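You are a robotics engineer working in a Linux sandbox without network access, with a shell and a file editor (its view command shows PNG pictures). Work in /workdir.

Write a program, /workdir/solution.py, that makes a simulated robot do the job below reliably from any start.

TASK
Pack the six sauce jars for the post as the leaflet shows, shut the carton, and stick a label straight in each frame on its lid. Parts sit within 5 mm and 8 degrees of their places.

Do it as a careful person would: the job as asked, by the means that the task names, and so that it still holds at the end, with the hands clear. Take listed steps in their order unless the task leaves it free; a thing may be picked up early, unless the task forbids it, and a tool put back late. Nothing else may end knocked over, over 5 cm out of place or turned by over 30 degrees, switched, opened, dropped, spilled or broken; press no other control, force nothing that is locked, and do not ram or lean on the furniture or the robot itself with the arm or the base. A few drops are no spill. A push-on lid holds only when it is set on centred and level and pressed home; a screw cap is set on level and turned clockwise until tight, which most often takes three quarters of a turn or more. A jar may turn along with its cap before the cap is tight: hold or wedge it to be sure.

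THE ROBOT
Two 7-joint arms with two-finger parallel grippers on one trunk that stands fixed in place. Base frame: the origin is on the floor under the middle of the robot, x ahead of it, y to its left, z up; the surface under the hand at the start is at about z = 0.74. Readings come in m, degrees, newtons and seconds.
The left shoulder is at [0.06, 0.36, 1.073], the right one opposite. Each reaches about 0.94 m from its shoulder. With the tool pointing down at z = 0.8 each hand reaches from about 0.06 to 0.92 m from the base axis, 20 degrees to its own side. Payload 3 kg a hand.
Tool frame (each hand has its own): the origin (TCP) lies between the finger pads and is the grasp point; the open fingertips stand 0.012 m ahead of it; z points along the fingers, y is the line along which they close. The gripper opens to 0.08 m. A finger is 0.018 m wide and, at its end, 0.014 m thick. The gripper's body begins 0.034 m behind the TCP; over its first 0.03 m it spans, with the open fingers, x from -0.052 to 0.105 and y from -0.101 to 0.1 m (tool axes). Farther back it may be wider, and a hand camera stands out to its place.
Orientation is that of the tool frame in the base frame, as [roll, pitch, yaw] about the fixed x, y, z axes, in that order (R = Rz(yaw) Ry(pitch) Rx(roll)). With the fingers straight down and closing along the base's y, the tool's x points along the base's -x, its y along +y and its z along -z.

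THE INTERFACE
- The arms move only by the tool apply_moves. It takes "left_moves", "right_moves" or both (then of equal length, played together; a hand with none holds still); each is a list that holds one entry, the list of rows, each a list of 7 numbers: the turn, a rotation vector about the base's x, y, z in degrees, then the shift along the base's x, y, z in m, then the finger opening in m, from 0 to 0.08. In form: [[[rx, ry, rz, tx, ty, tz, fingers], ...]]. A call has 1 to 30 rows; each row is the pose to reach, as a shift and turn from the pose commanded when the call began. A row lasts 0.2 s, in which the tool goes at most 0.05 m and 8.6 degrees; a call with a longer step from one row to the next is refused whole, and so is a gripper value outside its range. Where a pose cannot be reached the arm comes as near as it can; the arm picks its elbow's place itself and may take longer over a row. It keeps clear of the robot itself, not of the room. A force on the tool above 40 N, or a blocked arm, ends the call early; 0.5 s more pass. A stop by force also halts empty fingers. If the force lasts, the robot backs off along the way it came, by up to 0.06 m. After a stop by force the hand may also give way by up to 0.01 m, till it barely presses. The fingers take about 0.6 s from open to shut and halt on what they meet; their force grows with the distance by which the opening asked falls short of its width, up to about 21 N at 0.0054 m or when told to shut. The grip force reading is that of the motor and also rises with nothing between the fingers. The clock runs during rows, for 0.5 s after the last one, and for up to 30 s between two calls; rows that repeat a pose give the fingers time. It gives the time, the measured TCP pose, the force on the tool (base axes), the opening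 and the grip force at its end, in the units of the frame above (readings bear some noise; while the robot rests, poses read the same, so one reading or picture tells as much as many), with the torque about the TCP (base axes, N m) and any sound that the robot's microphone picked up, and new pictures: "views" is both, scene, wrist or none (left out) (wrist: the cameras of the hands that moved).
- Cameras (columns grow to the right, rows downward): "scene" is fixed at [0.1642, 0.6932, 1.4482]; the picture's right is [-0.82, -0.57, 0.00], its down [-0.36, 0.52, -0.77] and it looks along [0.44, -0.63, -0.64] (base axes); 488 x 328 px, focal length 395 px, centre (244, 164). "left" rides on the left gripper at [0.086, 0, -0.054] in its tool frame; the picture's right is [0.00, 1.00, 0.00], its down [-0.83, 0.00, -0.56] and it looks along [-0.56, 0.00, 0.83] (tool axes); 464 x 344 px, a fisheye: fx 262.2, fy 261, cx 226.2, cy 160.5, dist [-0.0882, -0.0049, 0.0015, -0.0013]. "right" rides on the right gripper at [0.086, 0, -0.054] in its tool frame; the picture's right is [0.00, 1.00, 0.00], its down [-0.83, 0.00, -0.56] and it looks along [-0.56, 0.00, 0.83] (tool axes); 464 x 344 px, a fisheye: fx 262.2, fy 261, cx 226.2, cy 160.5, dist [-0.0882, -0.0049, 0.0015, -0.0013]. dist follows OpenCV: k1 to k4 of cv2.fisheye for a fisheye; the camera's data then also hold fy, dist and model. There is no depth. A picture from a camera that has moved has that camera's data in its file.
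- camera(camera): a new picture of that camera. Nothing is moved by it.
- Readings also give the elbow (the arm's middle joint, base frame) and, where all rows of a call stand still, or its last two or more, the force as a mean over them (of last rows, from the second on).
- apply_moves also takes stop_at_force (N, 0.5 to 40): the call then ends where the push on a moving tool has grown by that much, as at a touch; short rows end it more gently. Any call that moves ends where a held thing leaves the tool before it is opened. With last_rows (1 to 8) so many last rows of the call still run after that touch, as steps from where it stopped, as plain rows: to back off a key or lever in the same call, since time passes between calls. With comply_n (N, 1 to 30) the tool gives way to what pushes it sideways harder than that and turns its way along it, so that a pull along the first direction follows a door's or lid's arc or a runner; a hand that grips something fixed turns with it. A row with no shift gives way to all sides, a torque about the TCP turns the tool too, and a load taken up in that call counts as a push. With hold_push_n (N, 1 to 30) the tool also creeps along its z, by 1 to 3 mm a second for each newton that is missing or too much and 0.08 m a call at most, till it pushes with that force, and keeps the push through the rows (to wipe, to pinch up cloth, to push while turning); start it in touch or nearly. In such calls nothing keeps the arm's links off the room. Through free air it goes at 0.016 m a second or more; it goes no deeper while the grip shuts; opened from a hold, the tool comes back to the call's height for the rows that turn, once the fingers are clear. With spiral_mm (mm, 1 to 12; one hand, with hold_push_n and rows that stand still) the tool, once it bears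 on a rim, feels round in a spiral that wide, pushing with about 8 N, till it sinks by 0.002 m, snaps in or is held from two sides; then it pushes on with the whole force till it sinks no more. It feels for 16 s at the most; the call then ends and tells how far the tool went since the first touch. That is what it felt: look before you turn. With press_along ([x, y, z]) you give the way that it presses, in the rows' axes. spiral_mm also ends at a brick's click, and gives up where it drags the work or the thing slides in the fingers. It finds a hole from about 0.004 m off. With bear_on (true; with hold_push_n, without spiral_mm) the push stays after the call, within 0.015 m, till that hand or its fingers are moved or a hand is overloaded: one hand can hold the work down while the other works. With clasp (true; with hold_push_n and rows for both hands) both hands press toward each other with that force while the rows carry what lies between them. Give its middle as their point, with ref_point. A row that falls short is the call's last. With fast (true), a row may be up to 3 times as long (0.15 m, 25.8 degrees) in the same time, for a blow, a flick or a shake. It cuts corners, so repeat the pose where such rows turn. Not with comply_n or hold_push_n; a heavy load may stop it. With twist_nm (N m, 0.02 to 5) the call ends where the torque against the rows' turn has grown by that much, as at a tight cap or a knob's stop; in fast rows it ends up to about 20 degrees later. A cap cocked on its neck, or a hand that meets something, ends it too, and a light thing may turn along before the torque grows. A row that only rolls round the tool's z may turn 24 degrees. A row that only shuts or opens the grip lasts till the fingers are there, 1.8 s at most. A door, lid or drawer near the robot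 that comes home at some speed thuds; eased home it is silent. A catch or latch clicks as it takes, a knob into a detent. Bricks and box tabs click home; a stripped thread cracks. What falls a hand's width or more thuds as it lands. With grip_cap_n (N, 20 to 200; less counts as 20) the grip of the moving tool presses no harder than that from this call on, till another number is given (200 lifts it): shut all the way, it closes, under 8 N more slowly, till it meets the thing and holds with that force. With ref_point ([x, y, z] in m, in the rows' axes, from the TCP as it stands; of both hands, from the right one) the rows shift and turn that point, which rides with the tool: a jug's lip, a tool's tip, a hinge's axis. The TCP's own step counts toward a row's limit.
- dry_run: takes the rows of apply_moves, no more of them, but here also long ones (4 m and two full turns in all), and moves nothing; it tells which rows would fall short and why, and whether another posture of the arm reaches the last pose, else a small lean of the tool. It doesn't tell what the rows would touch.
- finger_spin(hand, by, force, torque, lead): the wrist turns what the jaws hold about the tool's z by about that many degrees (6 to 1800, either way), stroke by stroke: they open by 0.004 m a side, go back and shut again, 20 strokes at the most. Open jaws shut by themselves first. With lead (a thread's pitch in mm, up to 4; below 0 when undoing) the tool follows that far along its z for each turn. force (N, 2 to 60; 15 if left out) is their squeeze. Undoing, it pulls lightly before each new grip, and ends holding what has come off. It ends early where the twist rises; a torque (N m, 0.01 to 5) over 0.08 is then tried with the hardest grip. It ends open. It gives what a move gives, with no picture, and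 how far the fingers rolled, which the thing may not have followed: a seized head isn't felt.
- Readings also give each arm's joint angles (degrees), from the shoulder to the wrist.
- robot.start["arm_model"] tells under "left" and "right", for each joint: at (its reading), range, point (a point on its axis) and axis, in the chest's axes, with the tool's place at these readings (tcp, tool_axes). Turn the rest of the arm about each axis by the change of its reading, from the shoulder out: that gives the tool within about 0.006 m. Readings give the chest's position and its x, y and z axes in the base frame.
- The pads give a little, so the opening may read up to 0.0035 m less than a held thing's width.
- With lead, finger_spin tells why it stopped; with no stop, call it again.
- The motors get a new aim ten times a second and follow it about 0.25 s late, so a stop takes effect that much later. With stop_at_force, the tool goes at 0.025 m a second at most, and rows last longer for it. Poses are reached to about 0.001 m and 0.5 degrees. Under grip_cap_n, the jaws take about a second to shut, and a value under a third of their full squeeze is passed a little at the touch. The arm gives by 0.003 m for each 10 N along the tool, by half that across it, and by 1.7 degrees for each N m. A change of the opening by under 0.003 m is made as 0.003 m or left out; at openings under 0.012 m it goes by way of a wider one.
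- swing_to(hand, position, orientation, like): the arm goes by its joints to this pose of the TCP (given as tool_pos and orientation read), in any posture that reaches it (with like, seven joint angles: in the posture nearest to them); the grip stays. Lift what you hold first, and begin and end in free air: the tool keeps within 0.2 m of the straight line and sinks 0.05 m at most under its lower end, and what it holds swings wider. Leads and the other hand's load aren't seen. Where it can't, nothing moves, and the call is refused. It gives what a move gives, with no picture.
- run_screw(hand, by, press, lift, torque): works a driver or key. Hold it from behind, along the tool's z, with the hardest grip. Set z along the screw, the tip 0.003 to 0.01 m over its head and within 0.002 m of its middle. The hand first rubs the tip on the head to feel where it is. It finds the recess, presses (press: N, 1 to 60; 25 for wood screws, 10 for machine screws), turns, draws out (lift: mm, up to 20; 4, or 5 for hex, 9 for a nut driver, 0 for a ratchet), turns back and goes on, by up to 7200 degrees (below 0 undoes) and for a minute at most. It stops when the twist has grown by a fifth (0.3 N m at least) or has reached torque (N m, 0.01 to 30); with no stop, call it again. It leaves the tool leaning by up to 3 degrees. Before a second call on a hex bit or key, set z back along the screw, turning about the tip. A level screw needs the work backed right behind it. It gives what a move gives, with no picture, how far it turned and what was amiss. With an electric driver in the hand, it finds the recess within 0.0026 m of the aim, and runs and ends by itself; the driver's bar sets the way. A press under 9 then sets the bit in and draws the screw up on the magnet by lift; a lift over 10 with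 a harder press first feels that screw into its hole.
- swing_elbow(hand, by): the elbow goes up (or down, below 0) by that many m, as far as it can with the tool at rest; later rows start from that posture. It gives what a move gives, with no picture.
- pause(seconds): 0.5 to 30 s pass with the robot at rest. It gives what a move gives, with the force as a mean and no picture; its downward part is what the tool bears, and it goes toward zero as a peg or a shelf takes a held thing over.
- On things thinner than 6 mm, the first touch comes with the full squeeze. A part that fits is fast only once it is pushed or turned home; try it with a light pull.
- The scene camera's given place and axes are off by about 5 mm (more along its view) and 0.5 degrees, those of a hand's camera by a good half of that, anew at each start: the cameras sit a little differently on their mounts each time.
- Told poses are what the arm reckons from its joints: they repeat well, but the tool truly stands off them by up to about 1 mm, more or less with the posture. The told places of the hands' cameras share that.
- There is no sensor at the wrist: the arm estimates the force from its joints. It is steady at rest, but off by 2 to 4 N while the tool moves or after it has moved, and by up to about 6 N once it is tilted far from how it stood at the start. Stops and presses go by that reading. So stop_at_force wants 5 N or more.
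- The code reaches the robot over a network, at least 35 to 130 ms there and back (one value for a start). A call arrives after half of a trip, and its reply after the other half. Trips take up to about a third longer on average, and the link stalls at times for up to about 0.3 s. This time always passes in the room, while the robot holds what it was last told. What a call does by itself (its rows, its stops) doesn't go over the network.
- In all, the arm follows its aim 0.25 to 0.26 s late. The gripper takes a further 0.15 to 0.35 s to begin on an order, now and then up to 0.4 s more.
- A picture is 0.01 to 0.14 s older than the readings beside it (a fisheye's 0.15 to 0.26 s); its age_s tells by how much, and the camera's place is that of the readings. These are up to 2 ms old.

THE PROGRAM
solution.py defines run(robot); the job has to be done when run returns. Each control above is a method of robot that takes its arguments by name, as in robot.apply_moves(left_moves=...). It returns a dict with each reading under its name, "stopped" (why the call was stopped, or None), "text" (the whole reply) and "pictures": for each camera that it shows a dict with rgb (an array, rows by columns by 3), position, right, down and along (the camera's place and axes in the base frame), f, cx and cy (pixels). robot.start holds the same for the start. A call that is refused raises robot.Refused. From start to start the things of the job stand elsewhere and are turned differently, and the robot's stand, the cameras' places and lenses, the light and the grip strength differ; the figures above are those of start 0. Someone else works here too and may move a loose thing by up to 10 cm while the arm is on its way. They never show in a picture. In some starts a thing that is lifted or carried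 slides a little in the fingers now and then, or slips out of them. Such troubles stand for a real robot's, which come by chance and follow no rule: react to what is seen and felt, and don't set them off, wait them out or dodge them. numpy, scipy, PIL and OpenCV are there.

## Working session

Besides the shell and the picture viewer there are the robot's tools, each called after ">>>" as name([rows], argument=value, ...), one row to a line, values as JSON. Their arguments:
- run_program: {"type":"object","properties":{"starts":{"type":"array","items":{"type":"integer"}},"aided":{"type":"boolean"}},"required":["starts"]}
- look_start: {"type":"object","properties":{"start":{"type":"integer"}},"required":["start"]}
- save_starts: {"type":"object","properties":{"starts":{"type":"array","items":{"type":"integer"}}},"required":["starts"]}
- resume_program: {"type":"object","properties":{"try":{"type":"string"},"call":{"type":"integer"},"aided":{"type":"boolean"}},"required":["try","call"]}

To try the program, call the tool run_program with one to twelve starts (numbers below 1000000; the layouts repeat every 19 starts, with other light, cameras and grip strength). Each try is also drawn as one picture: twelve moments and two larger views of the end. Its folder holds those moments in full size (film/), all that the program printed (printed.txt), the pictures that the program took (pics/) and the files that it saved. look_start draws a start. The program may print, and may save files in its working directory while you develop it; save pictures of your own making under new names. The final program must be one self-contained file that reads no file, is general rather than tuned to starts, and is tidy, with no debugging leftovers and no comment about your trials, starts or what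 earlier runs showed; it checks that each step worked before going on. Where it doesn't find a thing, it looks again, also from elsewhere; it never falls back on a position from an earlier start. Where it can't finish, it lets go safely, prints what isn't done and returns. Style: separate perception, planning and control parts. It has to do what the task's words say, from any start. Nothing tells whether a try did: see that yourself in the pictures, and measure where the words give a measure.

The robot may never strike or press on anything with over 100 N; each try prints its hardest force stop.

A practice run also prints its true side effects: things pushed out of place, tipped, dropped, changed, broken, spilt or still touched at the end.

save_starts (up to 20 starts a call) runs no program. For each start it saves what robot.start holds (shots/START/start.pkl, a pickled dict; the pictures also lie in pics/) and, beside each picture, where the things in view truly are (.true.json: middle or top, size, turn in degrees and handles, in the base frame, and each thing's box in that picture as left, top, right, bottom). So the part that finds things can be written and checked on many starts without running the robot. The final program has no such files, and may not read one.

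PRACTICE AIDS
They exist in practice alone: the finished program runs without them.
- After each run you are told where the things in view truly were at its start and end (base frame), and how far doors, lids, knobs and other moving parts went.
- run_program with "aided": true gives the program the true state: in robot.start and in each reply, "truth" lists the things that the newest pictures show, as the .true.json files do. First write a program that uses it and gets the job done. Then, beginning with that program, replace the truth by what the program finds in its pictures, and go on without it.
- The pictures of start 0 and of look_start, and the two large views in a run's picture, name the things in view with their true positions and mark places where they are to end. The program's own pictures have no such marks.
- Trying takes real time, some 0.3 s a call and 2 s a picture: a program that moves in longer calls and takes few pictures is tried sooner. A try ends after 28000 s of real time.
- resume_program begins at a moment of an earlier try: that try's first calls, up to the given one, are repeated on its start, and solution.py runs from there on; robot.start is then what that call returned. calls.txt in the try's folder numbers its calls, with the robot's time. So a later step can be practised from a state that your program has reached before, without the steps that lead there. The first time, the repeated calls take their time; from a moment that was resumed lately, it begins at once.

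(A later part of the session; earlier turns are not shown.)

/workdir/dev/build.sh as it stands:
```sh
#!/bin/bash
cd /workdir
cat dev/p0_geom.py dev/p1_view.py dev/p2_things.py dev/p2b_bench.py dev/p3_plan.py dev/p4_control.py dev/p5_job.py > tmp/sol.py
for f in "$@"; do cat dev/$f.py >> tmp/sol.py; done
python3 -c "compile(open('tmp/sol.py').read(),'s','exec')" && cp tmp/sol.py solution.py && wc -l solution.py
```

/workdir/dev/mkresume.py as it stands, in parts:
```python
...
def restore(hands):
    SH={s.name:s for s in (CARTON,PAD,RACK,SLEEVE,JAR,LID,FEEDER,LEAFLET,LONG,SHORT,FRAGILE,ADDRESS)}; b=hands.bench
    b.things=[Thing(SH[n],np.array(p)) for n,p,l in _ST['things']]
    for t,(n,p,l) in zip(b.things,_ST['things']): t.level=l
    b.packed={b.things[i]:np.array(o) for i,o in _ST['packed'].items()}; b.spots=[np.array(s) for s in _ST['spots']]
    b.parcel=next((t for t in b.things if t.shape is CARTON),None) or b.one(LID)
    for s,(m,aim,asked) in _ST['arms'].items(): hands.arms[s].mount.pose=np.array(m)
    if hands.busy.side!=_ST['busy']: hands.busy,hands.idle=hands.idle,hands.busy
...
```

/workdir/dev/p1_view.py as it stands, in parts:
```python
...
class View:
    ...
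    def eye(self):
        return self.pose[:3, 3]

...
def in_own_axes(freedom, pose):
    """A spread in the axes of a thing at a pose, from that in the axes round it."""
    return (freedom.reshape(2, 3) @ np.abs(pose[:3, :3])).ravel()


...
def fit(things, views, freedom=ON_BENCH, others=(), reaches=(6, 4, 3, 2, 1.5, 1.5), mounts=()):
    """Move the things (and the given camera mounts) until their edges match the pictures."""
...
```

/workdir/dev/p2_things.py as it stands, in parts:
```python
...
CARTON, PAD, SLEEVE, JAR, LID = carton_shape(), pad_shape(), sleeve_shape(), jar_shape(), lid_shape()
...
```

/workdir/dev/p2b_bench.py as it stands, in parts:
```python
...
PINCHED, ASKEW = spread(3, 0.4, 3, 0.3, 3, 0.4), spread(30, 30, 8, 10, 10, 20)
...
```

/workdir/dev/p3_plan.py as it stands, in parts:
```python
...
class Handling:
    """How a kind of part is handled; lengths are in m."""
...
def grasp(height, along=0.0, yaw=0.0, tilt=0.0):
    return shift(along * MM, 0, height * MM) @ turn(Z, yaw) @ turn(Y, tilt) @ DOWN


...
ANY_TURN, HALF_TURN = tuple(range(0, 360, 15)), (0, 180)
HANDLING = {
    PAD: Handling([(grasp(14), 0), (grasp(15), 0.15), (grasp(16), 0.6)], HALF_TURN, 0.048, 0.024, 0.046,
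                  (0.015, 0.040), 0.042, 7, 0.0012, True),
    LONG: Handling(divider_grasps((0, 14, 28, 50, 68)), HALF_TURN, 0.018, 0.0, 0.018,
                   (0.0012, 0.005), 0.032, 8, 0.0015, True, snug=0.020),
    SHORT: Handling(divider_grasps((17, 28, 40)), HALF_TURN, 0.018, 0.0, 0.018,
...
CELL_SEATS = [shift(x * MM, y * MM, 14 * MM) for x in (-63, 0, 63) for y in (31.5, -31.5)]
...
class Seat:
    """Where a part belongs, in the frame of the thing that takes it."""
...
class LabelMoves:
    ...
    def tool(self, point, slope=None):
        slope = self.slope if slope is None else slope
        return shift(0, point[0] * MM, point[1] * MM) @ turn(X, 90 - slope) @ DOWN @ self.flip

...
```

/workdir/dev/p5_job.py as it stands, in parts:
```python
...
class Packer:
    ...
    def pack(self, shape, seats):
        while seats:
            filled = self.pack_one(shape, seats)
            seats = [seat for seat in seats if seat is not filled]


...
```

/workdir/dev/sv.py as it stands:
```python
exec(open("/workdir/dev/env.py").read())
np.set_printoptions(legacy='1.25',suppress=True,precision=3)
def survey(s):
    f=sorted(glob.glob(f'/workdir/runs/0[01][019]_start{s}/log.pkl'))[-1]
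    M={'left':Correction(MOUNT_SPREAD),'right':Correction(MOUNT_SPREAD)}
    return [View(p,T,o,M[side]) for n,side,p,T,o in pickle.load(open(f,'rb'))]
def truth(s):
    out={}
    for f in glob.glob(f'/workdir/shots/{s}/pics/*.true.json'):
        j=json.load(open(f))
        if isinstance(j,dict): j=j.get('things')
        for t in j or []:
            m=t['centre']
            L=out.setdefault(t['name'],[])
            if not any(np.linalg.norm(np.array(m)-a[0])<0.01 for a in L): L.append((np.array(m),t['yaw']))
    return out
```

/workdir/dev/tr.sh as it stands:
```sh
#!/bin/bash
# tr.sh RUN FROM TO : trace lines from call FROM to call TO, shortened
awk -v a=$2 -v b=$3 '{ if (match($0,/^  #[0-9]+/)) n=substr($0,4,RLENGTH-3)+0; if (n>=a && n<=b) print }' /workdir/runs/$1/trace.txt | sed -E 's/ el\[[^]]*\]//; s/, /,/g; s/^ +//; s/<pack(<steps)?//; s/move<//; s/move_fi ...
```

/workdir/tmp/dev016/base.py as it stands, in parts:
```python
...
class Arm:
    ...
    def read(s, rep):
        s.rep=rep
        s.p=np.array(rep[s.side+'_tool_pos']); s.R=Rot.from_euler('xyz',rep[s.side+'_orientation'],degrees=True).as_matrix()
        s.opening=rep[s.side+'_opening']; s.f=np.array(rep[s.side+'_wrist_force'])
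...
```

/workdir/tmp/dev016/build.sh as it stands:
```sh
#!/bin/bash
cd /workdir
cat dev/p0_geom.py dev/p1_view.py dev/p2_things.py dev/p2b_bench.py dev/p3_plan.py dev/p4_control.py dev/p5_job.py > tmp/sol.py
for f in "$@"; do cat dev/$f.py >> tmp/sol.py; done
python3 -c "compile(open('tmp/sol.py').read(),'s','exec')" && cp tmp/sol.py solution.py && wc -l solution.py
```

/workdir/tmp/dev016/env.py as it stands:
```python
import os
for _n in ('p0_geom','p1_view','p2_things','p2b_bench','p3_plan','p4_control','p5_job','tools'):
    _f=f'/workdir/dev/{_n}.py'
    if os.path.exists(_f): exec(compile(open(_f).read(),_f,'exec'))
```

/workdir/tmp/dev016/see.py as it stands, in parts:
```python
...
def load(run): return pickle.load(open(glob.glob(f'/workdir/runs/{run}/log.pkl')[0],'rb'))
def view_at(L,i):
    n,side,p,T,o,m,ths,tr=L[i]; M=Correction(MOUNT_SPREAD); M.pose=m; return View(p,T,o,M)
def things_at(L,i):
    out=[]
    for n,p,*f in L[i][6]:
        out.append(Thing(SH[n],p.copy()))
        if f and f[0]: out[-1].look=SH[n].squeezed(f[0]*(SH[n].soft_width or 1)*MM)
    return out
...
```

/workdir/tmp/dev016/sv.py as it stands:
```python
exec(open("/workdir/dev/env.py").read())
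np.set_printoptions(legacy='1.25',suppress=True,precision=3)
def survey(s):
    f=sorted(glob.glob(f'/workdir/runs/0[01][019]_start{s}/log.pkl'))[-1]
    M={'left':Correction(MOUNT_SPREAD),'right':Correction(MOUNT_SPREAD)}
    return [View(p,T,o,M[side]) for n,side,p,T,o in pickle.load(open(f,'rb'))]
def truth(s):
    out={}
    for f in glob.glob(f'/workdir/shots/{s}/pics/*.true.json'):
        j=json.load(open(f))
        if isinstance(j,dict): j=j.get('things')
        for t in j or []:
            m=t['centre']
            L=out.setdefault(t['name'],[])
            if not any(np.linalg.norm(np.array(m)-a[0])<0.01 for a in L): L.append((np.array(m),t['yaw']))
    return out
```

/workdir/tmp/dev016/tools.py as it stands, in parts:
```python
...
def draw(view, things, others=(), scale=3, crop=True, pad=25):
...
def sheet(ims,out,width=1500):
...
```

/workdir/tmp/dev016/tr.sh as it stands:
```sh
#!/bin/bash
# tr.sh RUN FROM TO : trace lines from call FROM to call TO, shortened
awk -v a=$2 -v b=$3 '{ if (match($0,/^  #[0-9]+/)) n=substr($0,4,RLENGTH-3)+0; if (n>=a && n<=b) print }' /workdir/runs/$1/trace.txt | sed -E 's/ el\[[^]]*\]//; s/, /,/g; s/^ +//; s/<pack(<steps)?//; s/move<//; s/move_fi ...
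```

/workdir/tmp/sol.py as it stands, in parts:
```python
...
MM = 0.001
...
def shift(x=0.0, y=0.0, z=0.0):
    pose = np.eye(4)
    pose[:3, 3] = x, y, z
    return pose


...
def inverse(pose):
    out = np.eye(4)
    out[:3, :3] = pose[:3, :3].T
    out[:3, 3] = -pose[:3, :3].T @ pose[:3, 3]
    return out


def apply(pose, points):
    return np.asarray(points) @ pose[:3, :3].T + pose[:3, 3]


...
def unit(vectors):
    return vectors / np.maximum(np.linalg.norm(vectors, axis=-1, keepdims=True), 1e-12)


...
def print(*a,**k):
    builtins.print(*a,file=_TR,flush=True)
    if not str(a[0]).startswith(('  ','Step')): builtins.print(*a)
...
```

```bash
cd /workdir; cat dev/see.py; python3 dev/see.py 040_start100 1.5 117 118 119 120
```

```text
# see.py RUN scale idx...  draws the believed things (as of the next picture when idx ends with +) on logged pictures
exec(open('dev/sv.py').read())
SH={s.name:s for s in (CARTON,PAD,RACK,SLEEVE,JAR,LID,FEEDER,LEAFLET,LONG,SHORT,FRAGILE,ADDRESS)}
def load(run): return pickle.load(open(glob.glob(f'/workdir/runs/{run}/log.pkl')[0],'rb'))
def view_at(L,i):
    n,side,p,T,o,m,ths,tr=L[i]; M=Correction(MOUNT_SPREAD); M.pose=m; return View(p,T,o,M)
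def things_at(L,i):
    out=[]
    for n,p,*f in L[i][6]:
        out.append(Thing(SH[n],p.copy()))
        if f and f[0]: out[-1].look=SH[n].squeezed(f[0]*(SH[n].soft_width or 1)*MM)
    return out
if __name__=='__main__' and sys.argv[0].endswith('see.py'):
    L=load(sys.argv[1]); sc=float(sys.argv[2]); ims=[]
    for a in sys.argv[3:]:
        i=int(a.rstrip('+-')); v=view_at(L,i); ths=[] if a.endswith('-') else things_at(L,min(i+a.count('+'),len(L)-1))
        im=draw(v,[t for t in ths if len(t.shape.points) and t.shape not in (RACK,FEEDER)],ths,scale=2,crop=False)
        im=cv2.resize(im,None,fx=sc/2,fy=sc/2,interpolation=cv2.INTER_AREA)
        cv2.putText(im,f'{i} {L[i][0]} {L[i][1][0]}',(5,16),0,0.5,(0,255,255),1); ims.append(im)
    sheet(ims,'tmp/a.png',1900)
```

View /workdir/tmp/a.png

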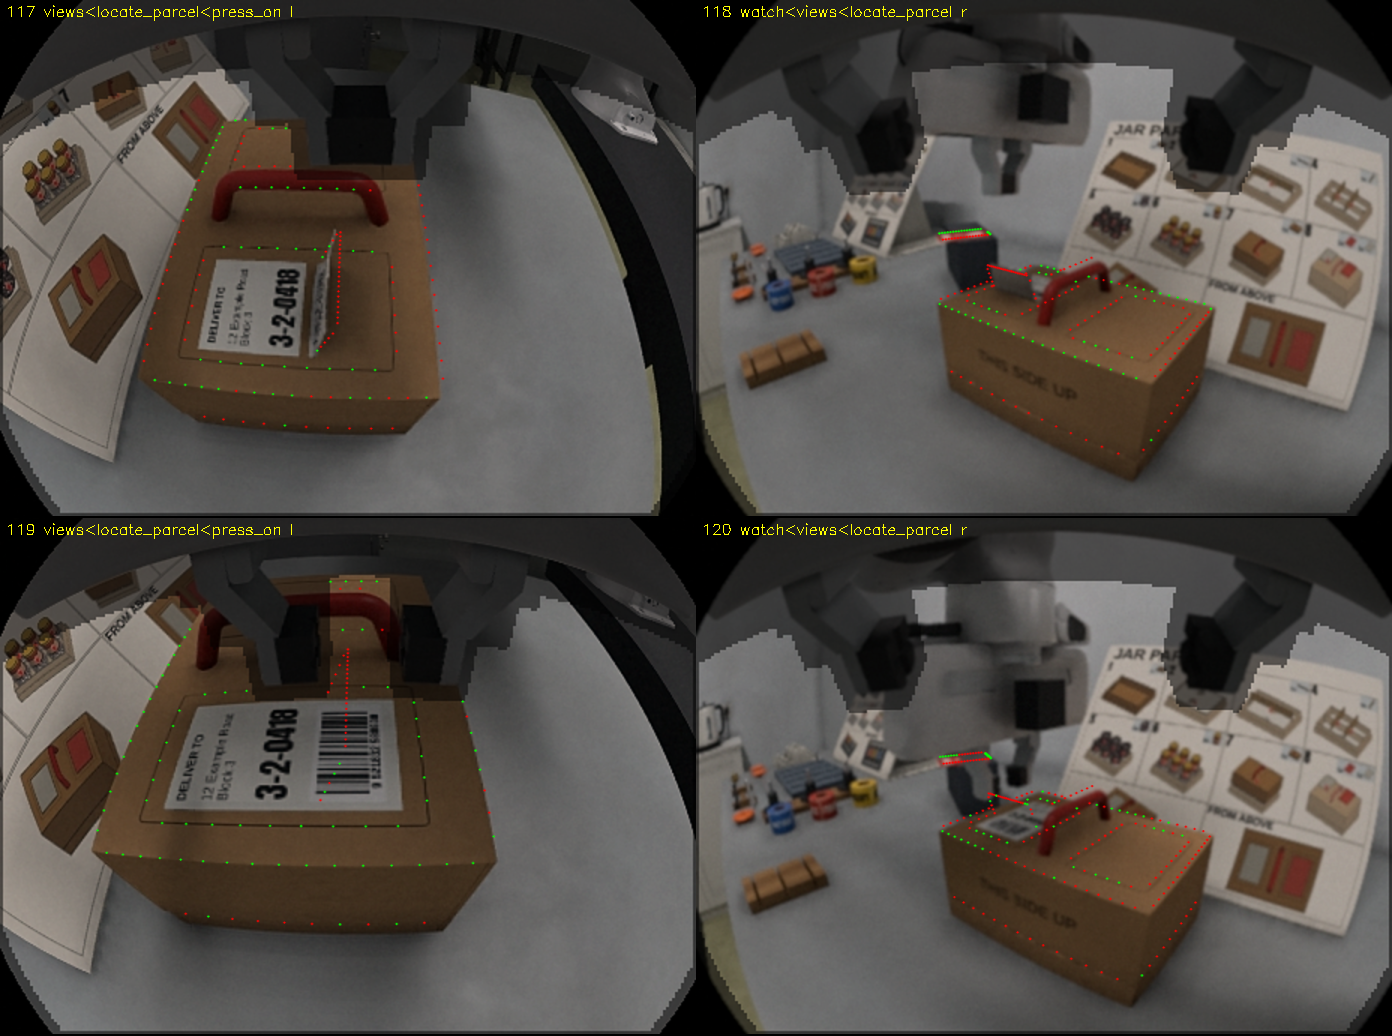

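```bash
cd /workdir; grep -n -i "wall\|sleeve" dev/e[1-8].py dev/base.py dev/x_control.py | cut -c1-200 | head -40; ls runs | awk -F_ '{print $1}' | uniq -c | tr '\n' ' '; for r in runs/00[1-9]*; do echo $r $(grep -c -i "wall" $r/solution.py); done | head -30
```

```text
      1 002       1 003       1 004       1 005       1 006       1 007       1 008       2 009      12 010       5 011       1 012       4 013       4 014       4 015       4 016       1 017       4 018       4 019       1 020       4 021       1 022       1 023       4 024       1 025       1 026       6 027       1 028       1 029       1 030       1 031       6 032       1 033       1 034       2 035       1 036       6 037       1 038       1 039      12 040 runs/002_start4
runs/003_start0 0
runs/004_start0 0
runs/005_start0 0
runs/006_start0 0
runs/007_start0 0
runs/008_start0 0
runs/009_start1 0
runs/009_start8 0grep: runs/002_start4/solution.py: No such file or directory
```

```bash
cd /workdir; python3 dev/see.py 040_start111 1.3 53- 57- 58- 59- 60- 63-
```

```text
(no output)
```

View /workdir/tmp/a.png

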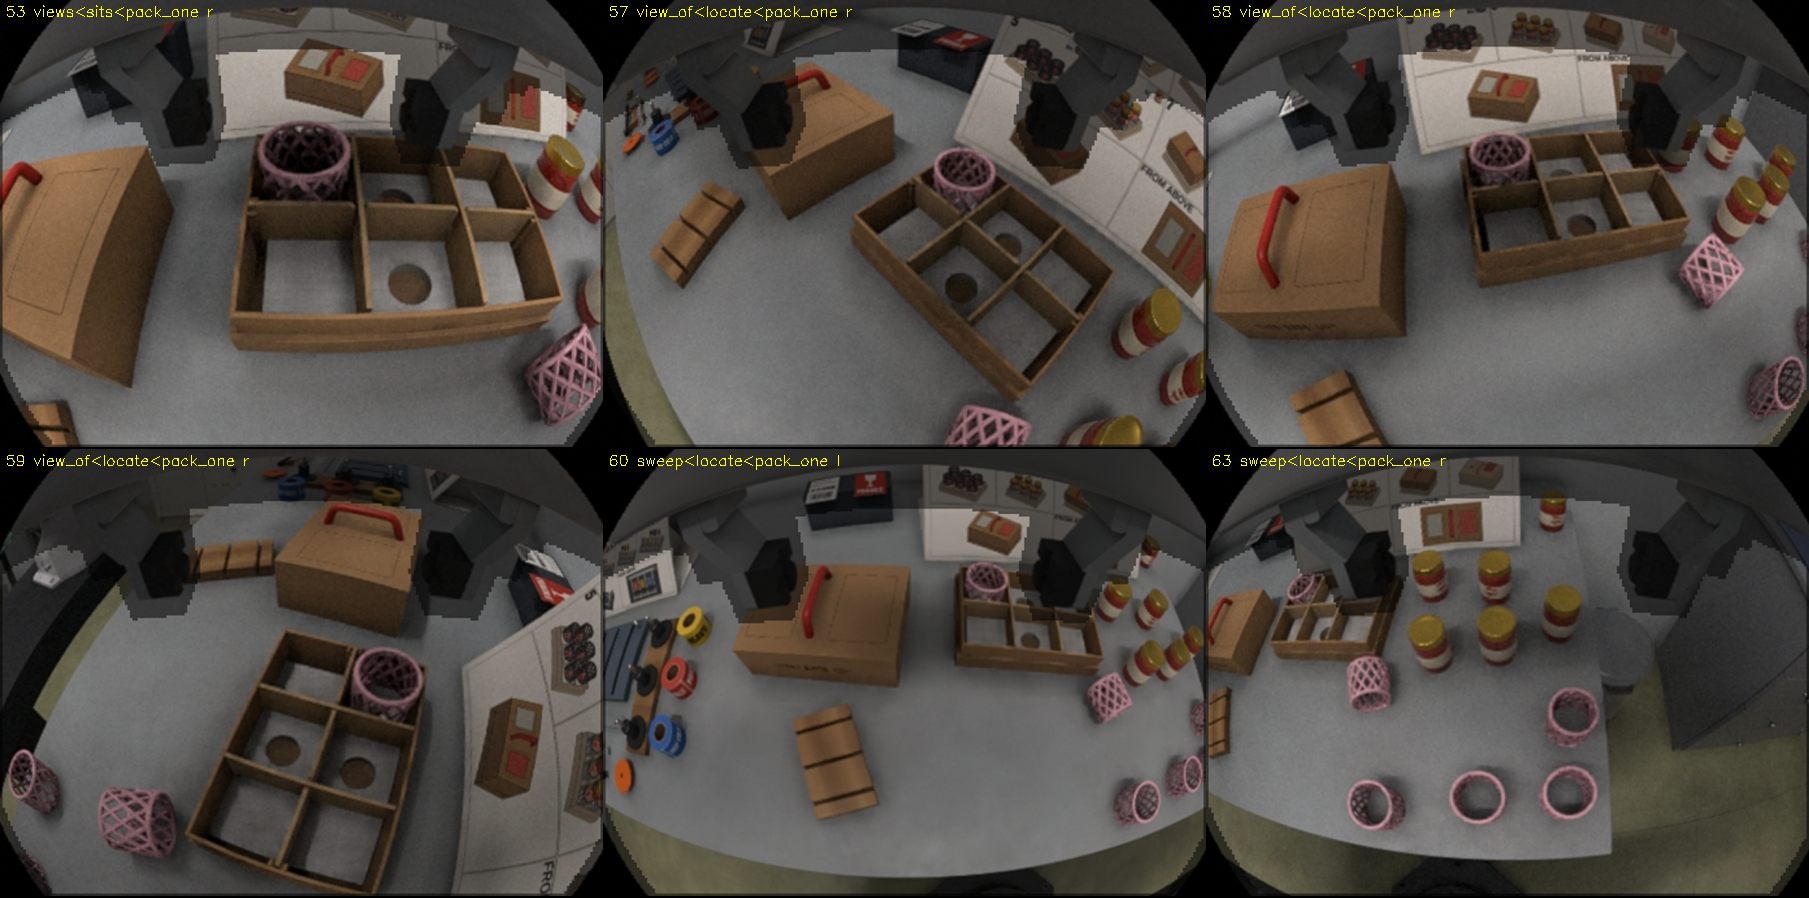

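```bash
cd /workdir; cat dev/mkresume.py; cat dev/xl2.py | head -40; grep -n STATE runs/040_start118/trace.txt runs/040_start103/trace.txt runs/040_start111/trace.txt | cut -c1-100 | grep sleeve | head -20; cat dev/sv.py
```

```text
# mkresume.py RUN STATECALL -> dev/xstate.py : restores the believed state in a resumed try
import sys,pickle,base64,numpy as np
S=pickle.load(open(f'/workdir/runs/{sys.argv[1]}/states.pkl','rb')); st=S[int(sys.argv[2])][2]
def plain(o):
    if isinstance(o,np.ndarray): return o.tolist()
    if isinstance(o,dict): return {k:plain(v) for k,v in o.items()}
    if isinstance(o,(list,tuple)): return [plain(v) for v in o]
    return float(o) if isinstance(o,np.floating) else o
open('/workdir/dev/xstate.py','w').write('\n_ST='+repr(plain(st))+'''
def restore(hands):
    SH={s.name:s for s in (CARTON,PAD,RACK,SLEEVE,JAR,LID,FEEDER,LEAFLET,LONG,SHORT,FRAGILE,ADDRESS)}; b=hands.bench
    b.things=[Thing(SH[n],np.array(p)) for n,p,l in _ST['things']]
    for t,(n,p,l) in zip(b.things,_ST['things']): t.level=l
    b.packed={b.things[i]:np.array(o) for i,o in _ST['packed'].items()}; b.spots=[np.array(s) for s in _ST['spots']]
    b.parcel=next((t for t in b.things if t.shape is CARTON),None) or b.one(LID)
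    for s,(m,aim,asked) in _ST['arms'].items(): hands.arms[s].mount.pose=np.array(m)
    if hands.busy.side!=_ST['busy']: hands.busy,hands.idle=hands.idle,hands.busy
''')


_play1=Arm._play
def _play2(self,poses,openings,**kw):
    c=_caller()
    _play1(self,poses,openings,**kw)
    if 'let_go' in c: self.look()
Arm._play=_play2
def leaflet_steps(hands, flaws):
    bench, labeller = hands.bench, Labeller(hands)
    yield "restore"
    restore(hands)
    for a in hands.arms.values(): a.aim=a.pose
    arm=hands.busy; label=bench.one(FRAGILE); moves=LabelMoves('left',70,0); arm.asked=0.0
    assert arm.take(label,moves.grip,PINCHED_LABEL)
    frame=Seat(bench.parcel,LABEL_FRAMES[1][1])
    labeller.lay(frame,moves); labeller.let_go(frame,moves); print('straight',labeller.press_on(label,frame,moves))
runs/040_start118/trace.txt:238:  STATE after call 124: pack_one net sleeve
runs/040_start118/trace.txt:319:  STATE after call 170: pack_one net sleeve
runs/040_start118/trace.txt:343:  STATE after call 184: pack_one net sleeve
runs/040_start118/trace.txt:417:  STATE after call 230: pack_one net sleeve
runs/040_start118/trace.txt:490:  STATE after call 276: pack_one net sleeve
runs/040_start118/trace.txt:546:  STATE after call 310: pack_one net sleeve
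runs/040_start103/trace.txt:222:  STATE after call 118: pack_one net sleeve
runs/040_start103/trace.txt:280:  STATE after call 152: pack_one net sleeve
runs/040_start103/trace.txt:314:  STATE after call 169: pack_one net sleeve
runs/040_start103/trace.txt:375:  STATE after call 204: pack_one net sleeve
runs/040_start103/trace.txt:492:  STATE after call 276: pack_one net sleeve
runs/040_start103/trace.txt:527:  STATE after call 293: pack_one net sleeve
runs/040_start111/trace.txt:223:  STATE after call 119: pack_one net sleeve
runs/040_start111/trace.txt:258:  STATE after call 136: pack_one net sleeve
exec(open("/workdir/dev/env.py").read())
np.set_printoptions(legacy='1.25',suppress=True,precision=3)
def survey(s):
    f=sorted(glob.glob(f'/workdir/runs/0[01][019]_start{s}/log.pkl'))[-1]
    M={'left':Correction(MOUNT_SPREAD),'right':Correction(MOUNT_SPREAD)}
    return [View(p,T,o,M[side]) for n,side,p,T,o in pickle.load(open(f,'rb'))]
def truth(s):
    out={}
    for f in glob.glob(f'/workdir/shots/{s}/pics/*.true.json'):
        j=json.load(open(f))
        if isinstance(j,dict): j=j.get('things')
        for t in j or []:
            m=t['centre']
            L=out.setdefault(t['name'],[])
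            if not any(np.linalg.norm(np.array(m)-a[0])<0.01 for a in L): L.append((np.array(m),t['yaw']))
    return out
```

```bash
cd /workdir; python3 dev/mkresume.py 040_start118 124; cat > dev/xw.py <<'EOF'

SLEEVE.soft_width=None
HANDLING[SLEEVE]=Handling([(shift(y=side*25*MM)@grasp(43+abs(tilt)/15,tilt=tilt),abs(tilt)/40) for tilt in (0,-8,8,-16,16,-24,24) for side in (-1,1)],
   ANY_TURN,0.020,0.0,0.014,(0.001,0.009),0.034,7,0.0025,False,drop=0.005)
def leaflet_steps(hands, flaws):
    bench, packer = hands.bench, Packer(hands)
    yield "restore"
    restore(hands)
    for a in hands.arms.values(): a.aim=a.pose
    yield "the net sleeves"
    packer.pack(SLEEVE, [Seat(bench.parcel, offset) for offset in CELL_SEATS])
EOF
dev/build.sh tail xstate xw
```

```text
2066 solution.py
```

>>> resume_program(try="040_start118", call=124, aided=true)

```text
start 118: the program ran to its end; ended at 449 s after 81 calls; force stops 0; side effects: none; picture: runs/041_start118/film.png
truly, at the start (base frame, m): jar carton middle [0.608, 0.007, 0.763], turned -90.0 degrees; foam pad middle [0.408, 0.02, 0.745], turned 119.0 degrees; long divider middle [0.435, 0.236, 0.764], turned -124.0 degrees; short divider middle [0.4, 0.26, 0.764], turned -124.0 degrees; short divider middle [0.365, 0.284, 0.764], turned -124.0 degrees; net sleeve middle [0.367, -0.157, 0.764], turned 97.0 degrees; sauce jar middle [0.601, 0.173, 0.775], turned -14.0 degrees; net sleeve middle [0.339, -0.24, 0.764], turned 29.0 degrees; sauce jar middle [0.542, -0.195, 0.775], turned -105.0 degrees; net sleeve middle [0.358, -0.328, 0.764], turned 120.0 degrees; sauce jar middle [0.592, -0.333, 0.775], turned 23.0 degrees; net sleeve middle [0.452, -0.144, 0.764], turned 138.0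 degrees; sauce jar middle [0.677, -0.165, 0.775], turned -77.0 degrees; net sleeve middle [0.433, -0.245, 0.764], turned 172.0 degrees; sauce jar middle [0.679, -0.234, 0.775], turned -78.0 degrees; net sleeve middle [0.443, -0.319, 0.764], turned -175.0 degrees
truly, at the end (base frame, m): jar carton middle [0.608, 0.003, 0.763], turned -89.0 degrees; foam pad middle [0.608, 0.002, 0.749], turned 91.0 degrees; long divider middle [0.608, 0.003, 0.771], turned 91.0 degrees; short divider middle [0.608, 0.035, 0.771], turned -179.0 degrees; short divider middle [0.608, -0.028, 0.771], turned -179.0 degrees; net sleeve middle [0.367, -0.157, 0.764], turned 97.0 degrees; sauce jar middle [0.601, 0.173, 0.775], turned -14.0 degrees; net sleeve middle [0.339, -0.24, 0.764], turned 29.0 degrees; sauce jar middle [0.542, -0.195, 0.775], turned -105.0 degrees; net sleeve middle [0.358, -0.328, 0.764], turned 120.0 degrees; sauce jar middle [0.592, -0.333, 0.775], turned 23.0 degrees; net sleeve middle [0.453, -0.142, 0.764], turned 139.0 degrees; sauce jar middle [0.677, -0.165, 0.775], turned -77.0 degrees; net sleeve middle [0.433, -0.245, 0.764], turned 172.0 degrees; sauce jar middle [0.679, -0.234, 0.775], turned -78.0 degrees; net sleeve middle [0.443, -0.319, 0.764], turned -175.0 degrees
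Setback: the net sleeve cannot be seen over its place.
Setback: the net sleeve cannot be seen over its place.
Setback: the net sleeve cannot be seen over its place.
Setback: the net sleeve cannot be seen over its place.
Setback: the net sleeve cannot be seen over its place.
Setback: the net sleeve cannot be seen over its place.
Not done: the net sleeves and what follows, as the net sleeve could not be put in its place.
cpu 45.032954579
```

```bash
cd /workdir; dev/tr.sh 041_start118 0 30 220; python3 dev/see.py 041_start118 1.5 1 2 3 4
```

```text
Step: restore.
Step: the sleeves.
STATE after call 0: pack_one sleeve
#1 t251.4 l travel<use n23 [419.4 499.6 1039.4 | 180 0 180.0] e[-0.6,-0.4,-0.6] F[-0.7,-2.2,0.9] op0.0797 gf0.1 
#2 t255.2 r travel<approach n16 [452.2 -119.1 865.2 | 180 0 179.7] e[0.6,0.3,0.2] F[-1.0,-2.3,2.0] op0.0201 gf0.0 
#3 PIC 0 r locate<approach<pick
confirm sleeve -> True sup 0.87/67 [452.4 -143.5 740.0 | 0 0.0 0] moved [0.7 0.9 0 | 0 0.0 0] TRUE-est [-0.4,-0.5,0] yaw 0.0
confirm sleeve -> True sup 1.00/33 [339.5 -240.3 740.0 | 0 0 0] moved [3.8 3.5 0 | 0 0 0] TRUE-est [-0.5,0.3,0] yaw 0.0
confirm sleeve -> True sup 0.87/39 [367.5 -157.1 740.0 | 0 0.0 0] moved [4.0 3.6 0 | 0 0 0] TRUE-est [-0.5,0.1,0] yaw 0.0
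confirm sleeve -> True sup 0.97/68 [434.0 -245.0 740.0 | 0 0.0 0] moved [4.4 3.4 0 | 0 0 0.0] TRUE-est [-1.0,0,0] yaw 0.0
confirm sleeve -> True sup 0.95/37 [444.3 -319.3 740.0 | 0 0 0.0] moved [4.7 3.5 0 | 0 0 0] TRUE-est [-1.3,0.3,0] yaw 0.0
confirm jar -> True sup 0.93/42 [542.4 -193.5 740.0 | 0 0 0] moved [4.8 4.3 0 | 0 0 0.0] TRUE-est [-0.4,-1.5,0] yaw 0.0
#4 t259.6 r approach<pick n6 [452.9 -118.7 814.7 | 180 0.1 179.7] e[0.5,-0.2,-0.3] F[-0.8,2.1,2.2] op0.0201 gf0.1 
#5 PIC 1 r pick<fetch_one
confirm sleeve -> True sup 0.79/56 [452.3 -143.3 740.0 | 0 0.0 0] moved [-0.1 0.3 0 | 0 0.0 0] TRUE-est [-0.3,-0.7,0] yaw 0.0
confirm sleeve -> True sup 0.80/123 [452.3 -143.4 740.0 | 0 0.0 0] moved [0.1 -0.1 0 | 0 0.0 0] TRUE-est [-0.3,-0.6,0] yaw 0.0
#6 t262.4 r pick<fetch n10 [452.5 -118.2 783.2 | 180 0.1 179.7] e[0.2,0.2,0.2] F[2.2,0.6,0.7] op0.0201 gf0.1 
#7 t263.8 r set_fingers<pick<fetch n2 [452.5 -118.3 783.2 | 180 0.1 -179.8] e[0.1,0,0.1] F[-0.8,-0.4,-1.0] op0.0028 gf30.0 
#8 t265.7 r pick<fetch n7 [452.4 -118.7 802.3 | 180 0.1 -179.8] e[0,-0.4,-0.8] F[-0.2,0.4,-0.4] op0.0025 gf29.8 
#9 t270.1 r travel<carry n18 [636.9 91.9 862.8 | 180 -0.1 -178.9] e[0,-0.1,-0.2] F[-1.4,-0.1,0] op0.0022 gf29.8 
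#10 PIC 2 r views<locate_parcel<aim
confirm carton -> True sup 0.95/123 [608.7 3.3 740.0 | 0 0.0 -88.6] moved [0 1.3 0 | 0 0 0.1] TRUE-est [-0.7,-0.3,0] yaw -0.4
fit_pair sleeve -> False sup 0.17/35 [637.3 67.0 819.8 | 0.1 0.1 1.1] moved [0 0.0 0 | 0 0.0 0] TRUE-est [-0.3,1.1,0.2] yaw 0.0
fit_pair carton -> False sup 0.95/121 [608.8 3.2 740.0 | 0 0.0 -88.6] TRUE-est [-0.8,-0.2,0] yaw -0.4
slide sleeve [0 0 0 | 0 0.0 0]
Setback: the sleeve cannot be seen over its place.
#11 t271.8 r back_off<recovering n4 [637.1 91.6 872.8 | 180 -0.1 -178.9] e[0.2,-0.3,0] F[-0.1,-1.1,1.9] op0.0025 gf30.4 
#12 t273.2 l back_off<recovering n4 [419.0 499.2 1049.9 | 180 0 180.0] e[-0.4,-0.4,0.5] F[-0.3,-1.3,-2.0] op0.0797 gf0.1 
#13 t274.9 r travel<carry n5 [637.7 92.3 862.9 | 180 -0.1 -178.9] e[-0.4,0.4,-0.1] F[-1.9,-0.8,1.2] op0.0025 gf30.2 
#14 t276.2 l travel<post_watcher n3 [420.2 499.7 1039.7 | 180 0 180.0] e[0.2,-0.3,-0.3] F[-0.8,-0.8,-1.3] op0.0797 gf0.0 
#15 t280.2 l travel<post_watcher n17 [457.4 233.6 944.9 | 180 36.8 130.2] e[0.2,0.3,0] F[-0.8,-1.7,-1.3] op0.0797 gf0.1 
#16 PIC 3 r views<locate_parcel<aim
confirm carton -> True sup 0.95/279 [608.7 3.6 740.0 | 0 0.0 -88.6] moved [-0.4 -0.1 0 | 0 0.0 0] TRUE-est [-0.7,-0.6,0] yaw -0.4
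fit_pair sleeve -> False sup 0.30/67 [638.1 67.4 819.9 | 0.1 0.1 1.1] moved [0 0.0 0 | 0 0.0 0] TRUE-est [-0.1,0.7,0.1] yaw 0.0
fit_pair carton -> False sup 0.95/280 [608.7 3.4 740.0 | 0 0.0 -88.6] TRUE-est [-0.7,-0.4,0] yaw -0.4
slide sleeve [0 0 0.0 | 0 0.0 0]
Setback: the sleeve cannot be seen over its place.
#18 t282.2 r back_off<recovering n4 [637.9 92.0 872.5 | 180 -0.1 -178.9] e[0.2,-0.3,-0.4] F[-1.0,-0.8,2.5] op0.0025 gf29.7 
#19 t283.8 l back_off<recovering n5 [457.3 233.6 955.4 | 180 36.8 130.3] e[-0.1,0,0.5] F[-0.1,-0.7,-2.0] op0.0797 gf0.0 
#20 t287.9 l travel<use n17 [420.1 500.0 1039.6 | 180 -0.1 180.0] e[0.1,0,-0.4] F[0.7,-0.9,1.7] op0.0797 gf0.0 
#21 t291.9 r travel<set_down n17 [452.0 -117.8 833.6 | 180 0 -179.8] e[-0.4,0.5,0.5] F[-0.6,-0.4,0.7] op0.0025 gf30.6 
#22 t295.2 r set_down<put_back n14 [452.8 -118.3 783.1 | 180 0 -179.9] e[0.4,0,1.0] F[-1.3,-2.1,4.8] op0.0025 gf30.1 
#23 t296.6 r set_fingers<let_go<set_down n2 [452.8 -118.4 782.0 | 180 0 -179.9] e[0.3,-0.1,-0.4] F[0.9,-1.9,1.9] op0.0205 gf0.0 
#24 t299.4 r set_down<put_back n11 [452.0 -118.7 851.7 | 180 0 -179.9] e[-0.6,-0.4,-0.6] F[-1.4,-0.3,1.7] op0.0205 gf0.1 
#25 t313.7 r travel<approach n6 [445.7 -167.0 865.3 | 180 0.1 165.0] e[-0.2,0.5,0.3] F[-1.3,0.1,0.7] op0.0205 gf0.1 
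#26 PIC 5 r locate<approach<pick
confirm sleeve -> True sup 0.87/67 [452.8 -141.8 740.0 | 0 0.0 0] moved [0.5 1.5 0 | 0 0 0.0] TRUE-est [0.2,-0.2,0] yaw 0.0
#27 t319.9 r approach<pick n6 [446.5 -166.1 815.1 | 180 0 165.0] e[0.1,-0.1,0.1] F[-0.6,0.2,1.9] op0.0205 gf0.1 
#28 PIC 6 r pick<fetch_one
confirm sleeve -> True sup 0.73/55 [452.8 -141.3 740.0 | 0 0 -15.0] moved [-0.2 0.5 0 | 0 0 0.0] TRUE-est [0.2,-0.7,0] yaw 0.0
confirm sleeve -> True sup 0.79/122 [452.8 -141.5 740.0 | 0 0 -15.0] moved [0.1 -0.2 0 | 0 0 0.0] TRUE-est [0.2,-0.5,0] yaw 0.0
#29 t322.7 r pick<fetch n10 [446.0 -165.7 783.1 | 180 0 165.0] e[-0.4,-0.1,0.1] F[-1.3,-0.6,0.7] op0.0205 gf0.1 
#30 t324.1 r set_fingers<pick<fetch n2 [446.1 -165.7 783.1 | 180 0 165.0] e[-0.2,0,0.1] F[-1.4,-0.5,0.6] op0.0025 gf30.1 
```

View /workdir/tmp/a.png

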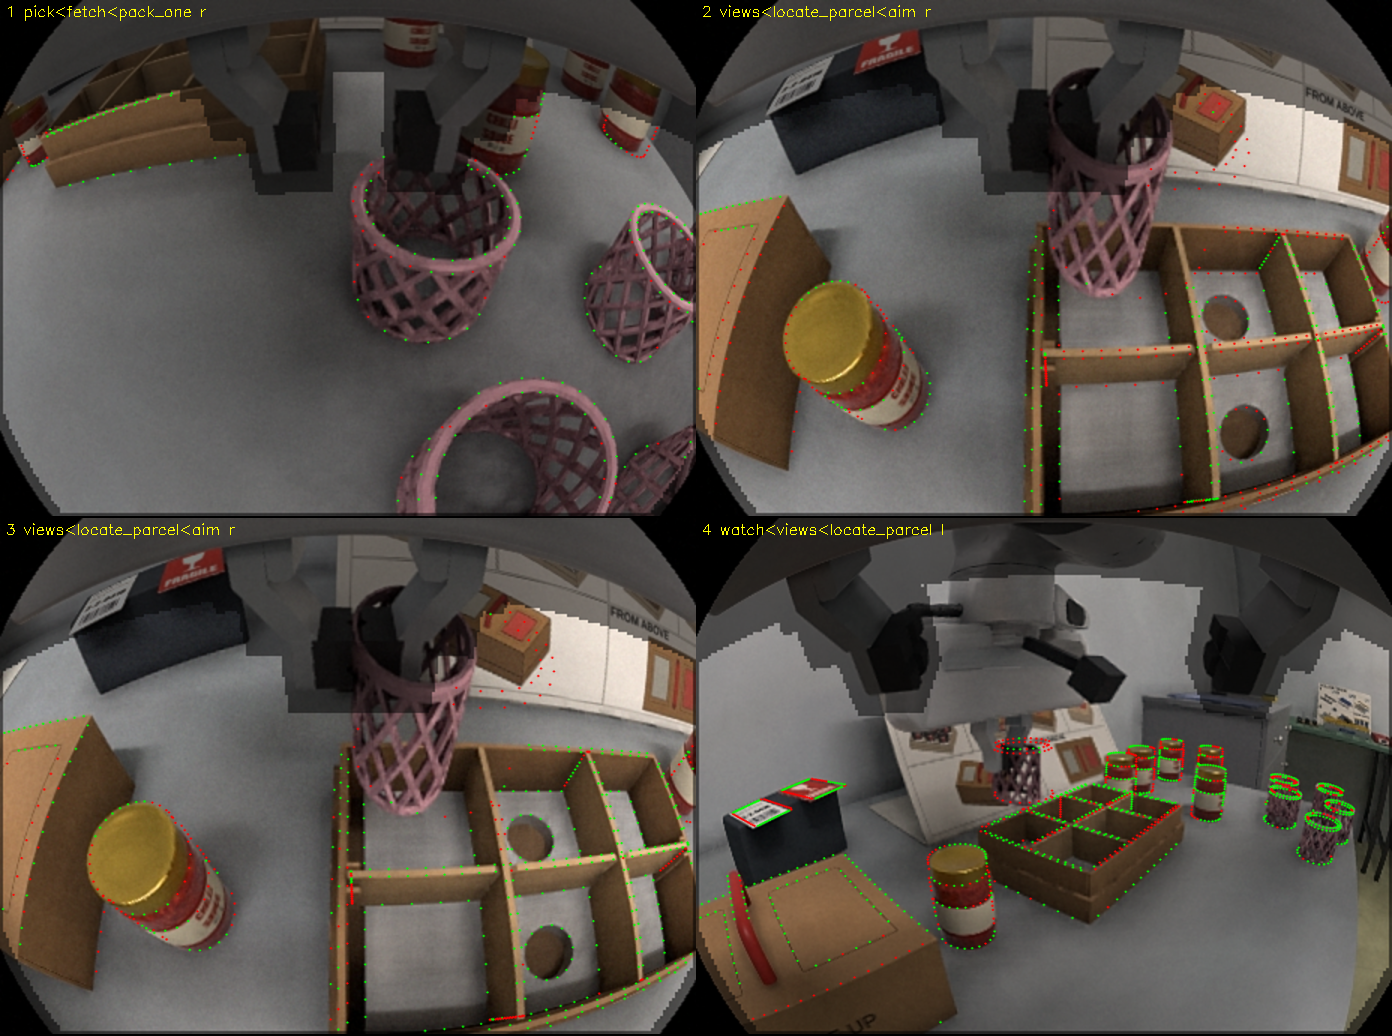

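```bash
cd /workdir; cat dev/env.py | head -30; cat > dev/t15.py <<'EOF'
exec(open('dev/see.py').read().split("if __name__")[0])
L=load(sys.argv[1])
for i,e in enumerate(L):
    if not e[0].startswith('views<locate_parcel'): continue
    v=view_at(L,i); ths=things_at(L,i)
    th=min((t for t in ths if t.shape is SLEEVE),key=lambda t:np.linalg.norm(t.place-v.tool[:3,3]))
    if np.linalg.norm(th.place-v.tool[:3,3])>0.07: continue
    y0=apply(inverse(th.pose),v.tool[:3,3])[1]; line=f'{i} op {e[4]*1000:.1f} y0 {y0*1000:.1f}:'; p0=th.pose
    pinch=inverse(v.tool)@p0
    for f in np.arange(0.5,0.81,0.025):
        look=copy.copy(SLEEVE); sc=np.array([1,f,1]); look.points=(SLEEVE.points-(0,y0,0))*sc+(0,y0,0); look.tangents=unit(SLEEVE.tangents*sc); look.drums=[]
        look.boxes=[(np.array([0,y0*(1-f),0.0215]),np.array([0.017,0.017*f,0.0215]))]
        th.look=look; th.pose=p0; v.stance.pose=np.eye(4)
        fit([th],[v],in_own_axes(PINCHED,pinch))
        line+=' %.3f:%.2f'%(f,th.support)
    print(line)
EOF
python3 dev/t15.py 041_start118; grep -h "travel<carry" runs/04[01]_start*/trace.txt | grep -o "op0.00[0-9]* gf[0-9.]*" | sort | uniq -c | sort -k3 | awk '{printf "%s %s; ",$2,$3}'
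```

```text
import os
for _n in ('p0_geom','p1_view','p2_things','p2b_bench','p3_plan','p4_control','p5_job','tools'):
    _f=f'/workdir/dev/{_n}.py'
    if os.path.exists(_f): exec(compile(open(_f).read(),_f,'exec'))
2 op 2.2 y0 25.0: 0.500:0.55 0.525:0.48 0.550:0.70 0.575:0.67 0.600:0.64 0.625:0.46 0.650:0.39 0.675:0.27 0.700:0.39 0.725:0.34 0.750:0.28 0.775:0.26 0.800:0.24
3 op 2.5 y0 25.0: 0.500:0.65 0.525:0.57 0.550:0.48 0.575:0.46 0.600:0.61 0.625:0.36 0.650:0.41 0.675:0.28 0.700:0.37 0.725:0.17 0.750:0.26 0.775:0.25 0.800:0.29
7 op 2.5 y0 -25.0: 0.500:0.48 0.525:0.67 0.550:0.64 0.575:0.74 0.600:0.61 0.625:0.48 0.650:0.47 0.675:0.43 0.700:0.58 0.725:0.38 0.750:0.38 0.775:0.30 0.800:0.37
9 op 2.5 y0 -25.0: 0.500:0.38 0.525:0.62 0.550:0.61 0.575:0.54 0.600:0.62 0.625:0.59 0.650:0.53 0.675:0.30 0.700:0.39 0.725:0.28 0.750:0.34 0.775:0.30 0.800:0.33
11 op 2.5 y0 -25.0: 0.500:0.38 0.525:0.62 0.550:0.65 0.575:0.67 0.600:0.42 0.625:0.54 0.650:0.50 0.675:0.40 0.700:0.29 0.725:0.31 0.750:0.24 0.775:0.24 0.800:0.29
15 op 2.5 y0 25.0: 0.500:0.61 0.525:0.57 0.550:0.42 0.575:0.72 0.600:0.81 0.625:0.62 0.650:0.57 0.675:0.43 0.700:0.40 0.725:0.35 0.750:0.40 0.775:0.30 0.800:0.24
op0.0024 gf26.8; op0.0024 gf26.9; op0.0024 gf27.1; op0.0024 gf28.6; op0.0024 gf28.8; op0.0099 gf28.9; op0.0024 gf28.9; op0.0024 gf29.0; op0.0099 gf29.0; op0.0024 gf29.1; op0.0025 gf29.7; op0.0022 gf29.8; op0.0025 gf29.8; op0.0025 gf29.9; op0.0099 gf30.0; op0.0025 gf30.2; op0.0023 gf30.3; op0.0025 gf30.3; op0.0025 gf30.4; op0.0023 gf30.5; op0.0024 gf30.5; op0.0023 gf30.6; op0.0024 gf30.9; op0.0099 gf30.9; op0.0024 gf31.3; op0.0023 gf31.7; op0.0022 gf33.8; op0.0022 gf34.0; op0.0099 gf34.0; op0.0022 gf34.3; op0.0024 gf35.2; op0.0024 gf35.6; op0.0024 gf35.8; op0.0099 gf36.1; op0.0027 gf38.8; op0.0099 gf39.3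; op0.0023 gf39.4; op0.0022 gf39.6; op0.0023 gf39.6; op0.0022 gf40.0; op0.0025 gf40.4; op0.0098 gf41.6; op0.0022 gf41.9; op0.0022 gf42.3; op0.0022 gf43.4; op0.0022 gf43.5; op0.0022 gf44.1; op0.0097 gf44.1; 
```

```bash
cd /workdir; cat dev/tools.py; cat > dev/t16.py <<'EOF'
exec(open('dev/see.py').read().split("if __name__")[0])
L=load(sys.argv[1]); f=float(sys.argv[2]); ims=[]
for i in map(int,sys.argv[3:]):
    v=view_at(L,i); ths=things_at(L,i)
    th=min((t for t in ths if t.shape is SLEEVE),key=lambda t:np.linalg.norm(t.place-v.tool[:3,3]))
    y0=apply(inverse(th.pose),v.tool[:3,3])[1]
    look=copy.copy(SLEEVE); sc=np.array([1,f,1]); look.points=(SLEEVE.points-(0,y0,0))*sc+(0,y0,0); look.tangents=unit(SLEEVE.tangents*sc); look.drums=[]
    look.boxes=[(np.array([0,y0*(1-f),0.0215]),np.array([0.017,0.017*f,0.0215]))]
    th.look=look
    im=draw(v,[th],[th],scale=4,crop=False); ims.append(im[100:900,500:1400])
sheet(ims,'tmp/a.png',1900)
EOF
python3 dev/t16.py 041_start118 0.59 2 7 11 15
```

```text
import pickle, glob, os, sys, json
def load_parts(*names):
    return '\n'.join(open(f'/workdir/dev/{n}.py').read() for n in names)
def draw(view, things, others=(), scale=3, crop=True, pad=25):
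    im=np.clip(view.rgb*110,0,255).astype(np.uint8)[...,::-1].copy()
    im[~view.open]//=2
    im=cv2.resize(im,None,fx=scale,fy=scale,interpolation=cv2.INTER_CUBIC)
    allp=[]
    for t in things:
        P,px,n,tints=t.outline(view,[*things,*others])
        if not len(P): continue
        off,w=find_edges(view,px,n,tints,1.5); allp.append(px)
        for p,o,ww in zip(px,off,w):
            col=(0,255,0) if (ww>0.2 and abs(o)<1) else (0,0,255)
            cv2.circle(im,tuple(np.rint(((p+0.5)*scale-0.5)*16).astype(int)),16,col,-1,cv2.LINE_AA,4)
    if crop and allp:
        a=np.vstack(allp); lo=np.maximum(a.min(0)-pad,0).astype(int)*scale; hi=(a.max(0)+pad).astype(int)*scale
        im=im[lo[1]:hi[1],lo[0]:hi[0]]
    return im[::-1,::-1].copy()
def sheet(ims,out,width=1500):
    rows=[];cur=[];w=0
    for im in ims:
        if cur and w+im.shape[1]>width: rows.append(cur);cur=[];w=0
        cur.append(im);w+=im.shape[1]
    rows.append(cur)
    W=max(sum(i.shape[1] for i in r) for r in rows)
    o=[]
    for r in rows:
        H=max(i.shape[0] for i in r)
        row=np.hstack([np.pad(i,((0,H-i.shape[0]),(0,0),(0,0))) for i in r])
        o.append(np.pad(row,((0,2),(0,W-row.shape[1]),(0,0))))
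    cv2.imwrite(out,np.vstack(o))
CAM_IN_TOOL=np.eye(4); _a=np.radians(34.3)
CAM_IN_TOOL[:3,:3]=np.column_stack([[0,1,0],[-np.cos(_a),0,-np.sin(_a)],[-np.sin(_a),0,np.cos(_a)]]); CAM_IN_TOOL[:3,3]=[0.0863,0,-0.0545]
def view_of(pic,mount,opening=0.08):
    T=shift(*pic['position']); T[:3,:3]=Rotation.from_matrix(np.column_stack([pic['right'],pic['down'],pic['along']])).as_matrix()
    return View(pic,T@inverse(CAM_IN_TOOL),opening,mount)
def desc(T): 
    e=Rotation.from_matrix(T[:3,:3]).as_euler('xyz',degrees=True)
    return '[%.1f %.1f %.1f | %.2f %.2f %.2f]'%(*(T[:3,3]*1000),*e)
def measure(make,params,pose,views,freedom,iters=(5,3,3,2,2,1.5,1.5,1.5),sig=3.0,fixed=()):
    """fit the shape's parameters (mm) and its pose"""
    names=[k for k in params if k not in fixed]; p0=dict(params); params=dict(params)
    th=Thing(make(**params),pose); home=pose.copy()
    for reach in iters:
        A=np.diag(np.r_[freedom**-2.0,np.full(len(names),sig**-2.0)]); b=-np.r_[twist_of(inverse(home)@th.pose)/freedom**2,[(params[k]-p0[k])/sig**2 for k in names]]
        res=[]
        for v in views:
            P,px,n,tints=th.outline(v)
            if not len(P): continue
            off,w,Jt,Jc=edge_equations(th,v,[],reach)
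            # index of visible marks
            full=apply(th.pose,th.shape.points)
            s0=th.shape; tints0=s0.tints.copy(); s0.tints=np.array([str(i) for i in range(len(full))]); idx=th.outline(v)[3].astype(int); s0.tints=tints0
            J=[]
            for k in names:
                s=make(**{**params,k:params[k]+0.1}); d=apply(th.pose,s.points)[idx]-full[idx]
                dr=(np.abs(s.radii)-np.abs(s0.radii))[idx]
                rate=Jt[:,:3]@th.pose[:3,:3].T
                J.append(((rate*d).sum(1)-np.linalg.norm(rate,axis=1)*dr)/0.1)
            J=np.hstack([Jt,np.array(J).T.reshape(len(Jt),-1)]); w=w/(1+(off/(0.45*reach))**2)
            A+=J.T@(J*w[:,None]); b+=J.T@(off*w); res.append(off[w>0.1])
        x=np.linalg.solve(A,b); th.pose=nudged(th.pose,x[:6])
        for k,dv in zip(names,x[6:]): params[k]+=dv
        th.shape=make(**params)
    res=np.concatenate(res); sd=np.sqrt(np.diag(np.linalg.inv(A)))[6:]
    print(desc(th.pose),{k:(round(params[k],2),round(s,2)) for k,s in zip(names,sd)},'rms',res.std().round(2),len(res))
    return th
```

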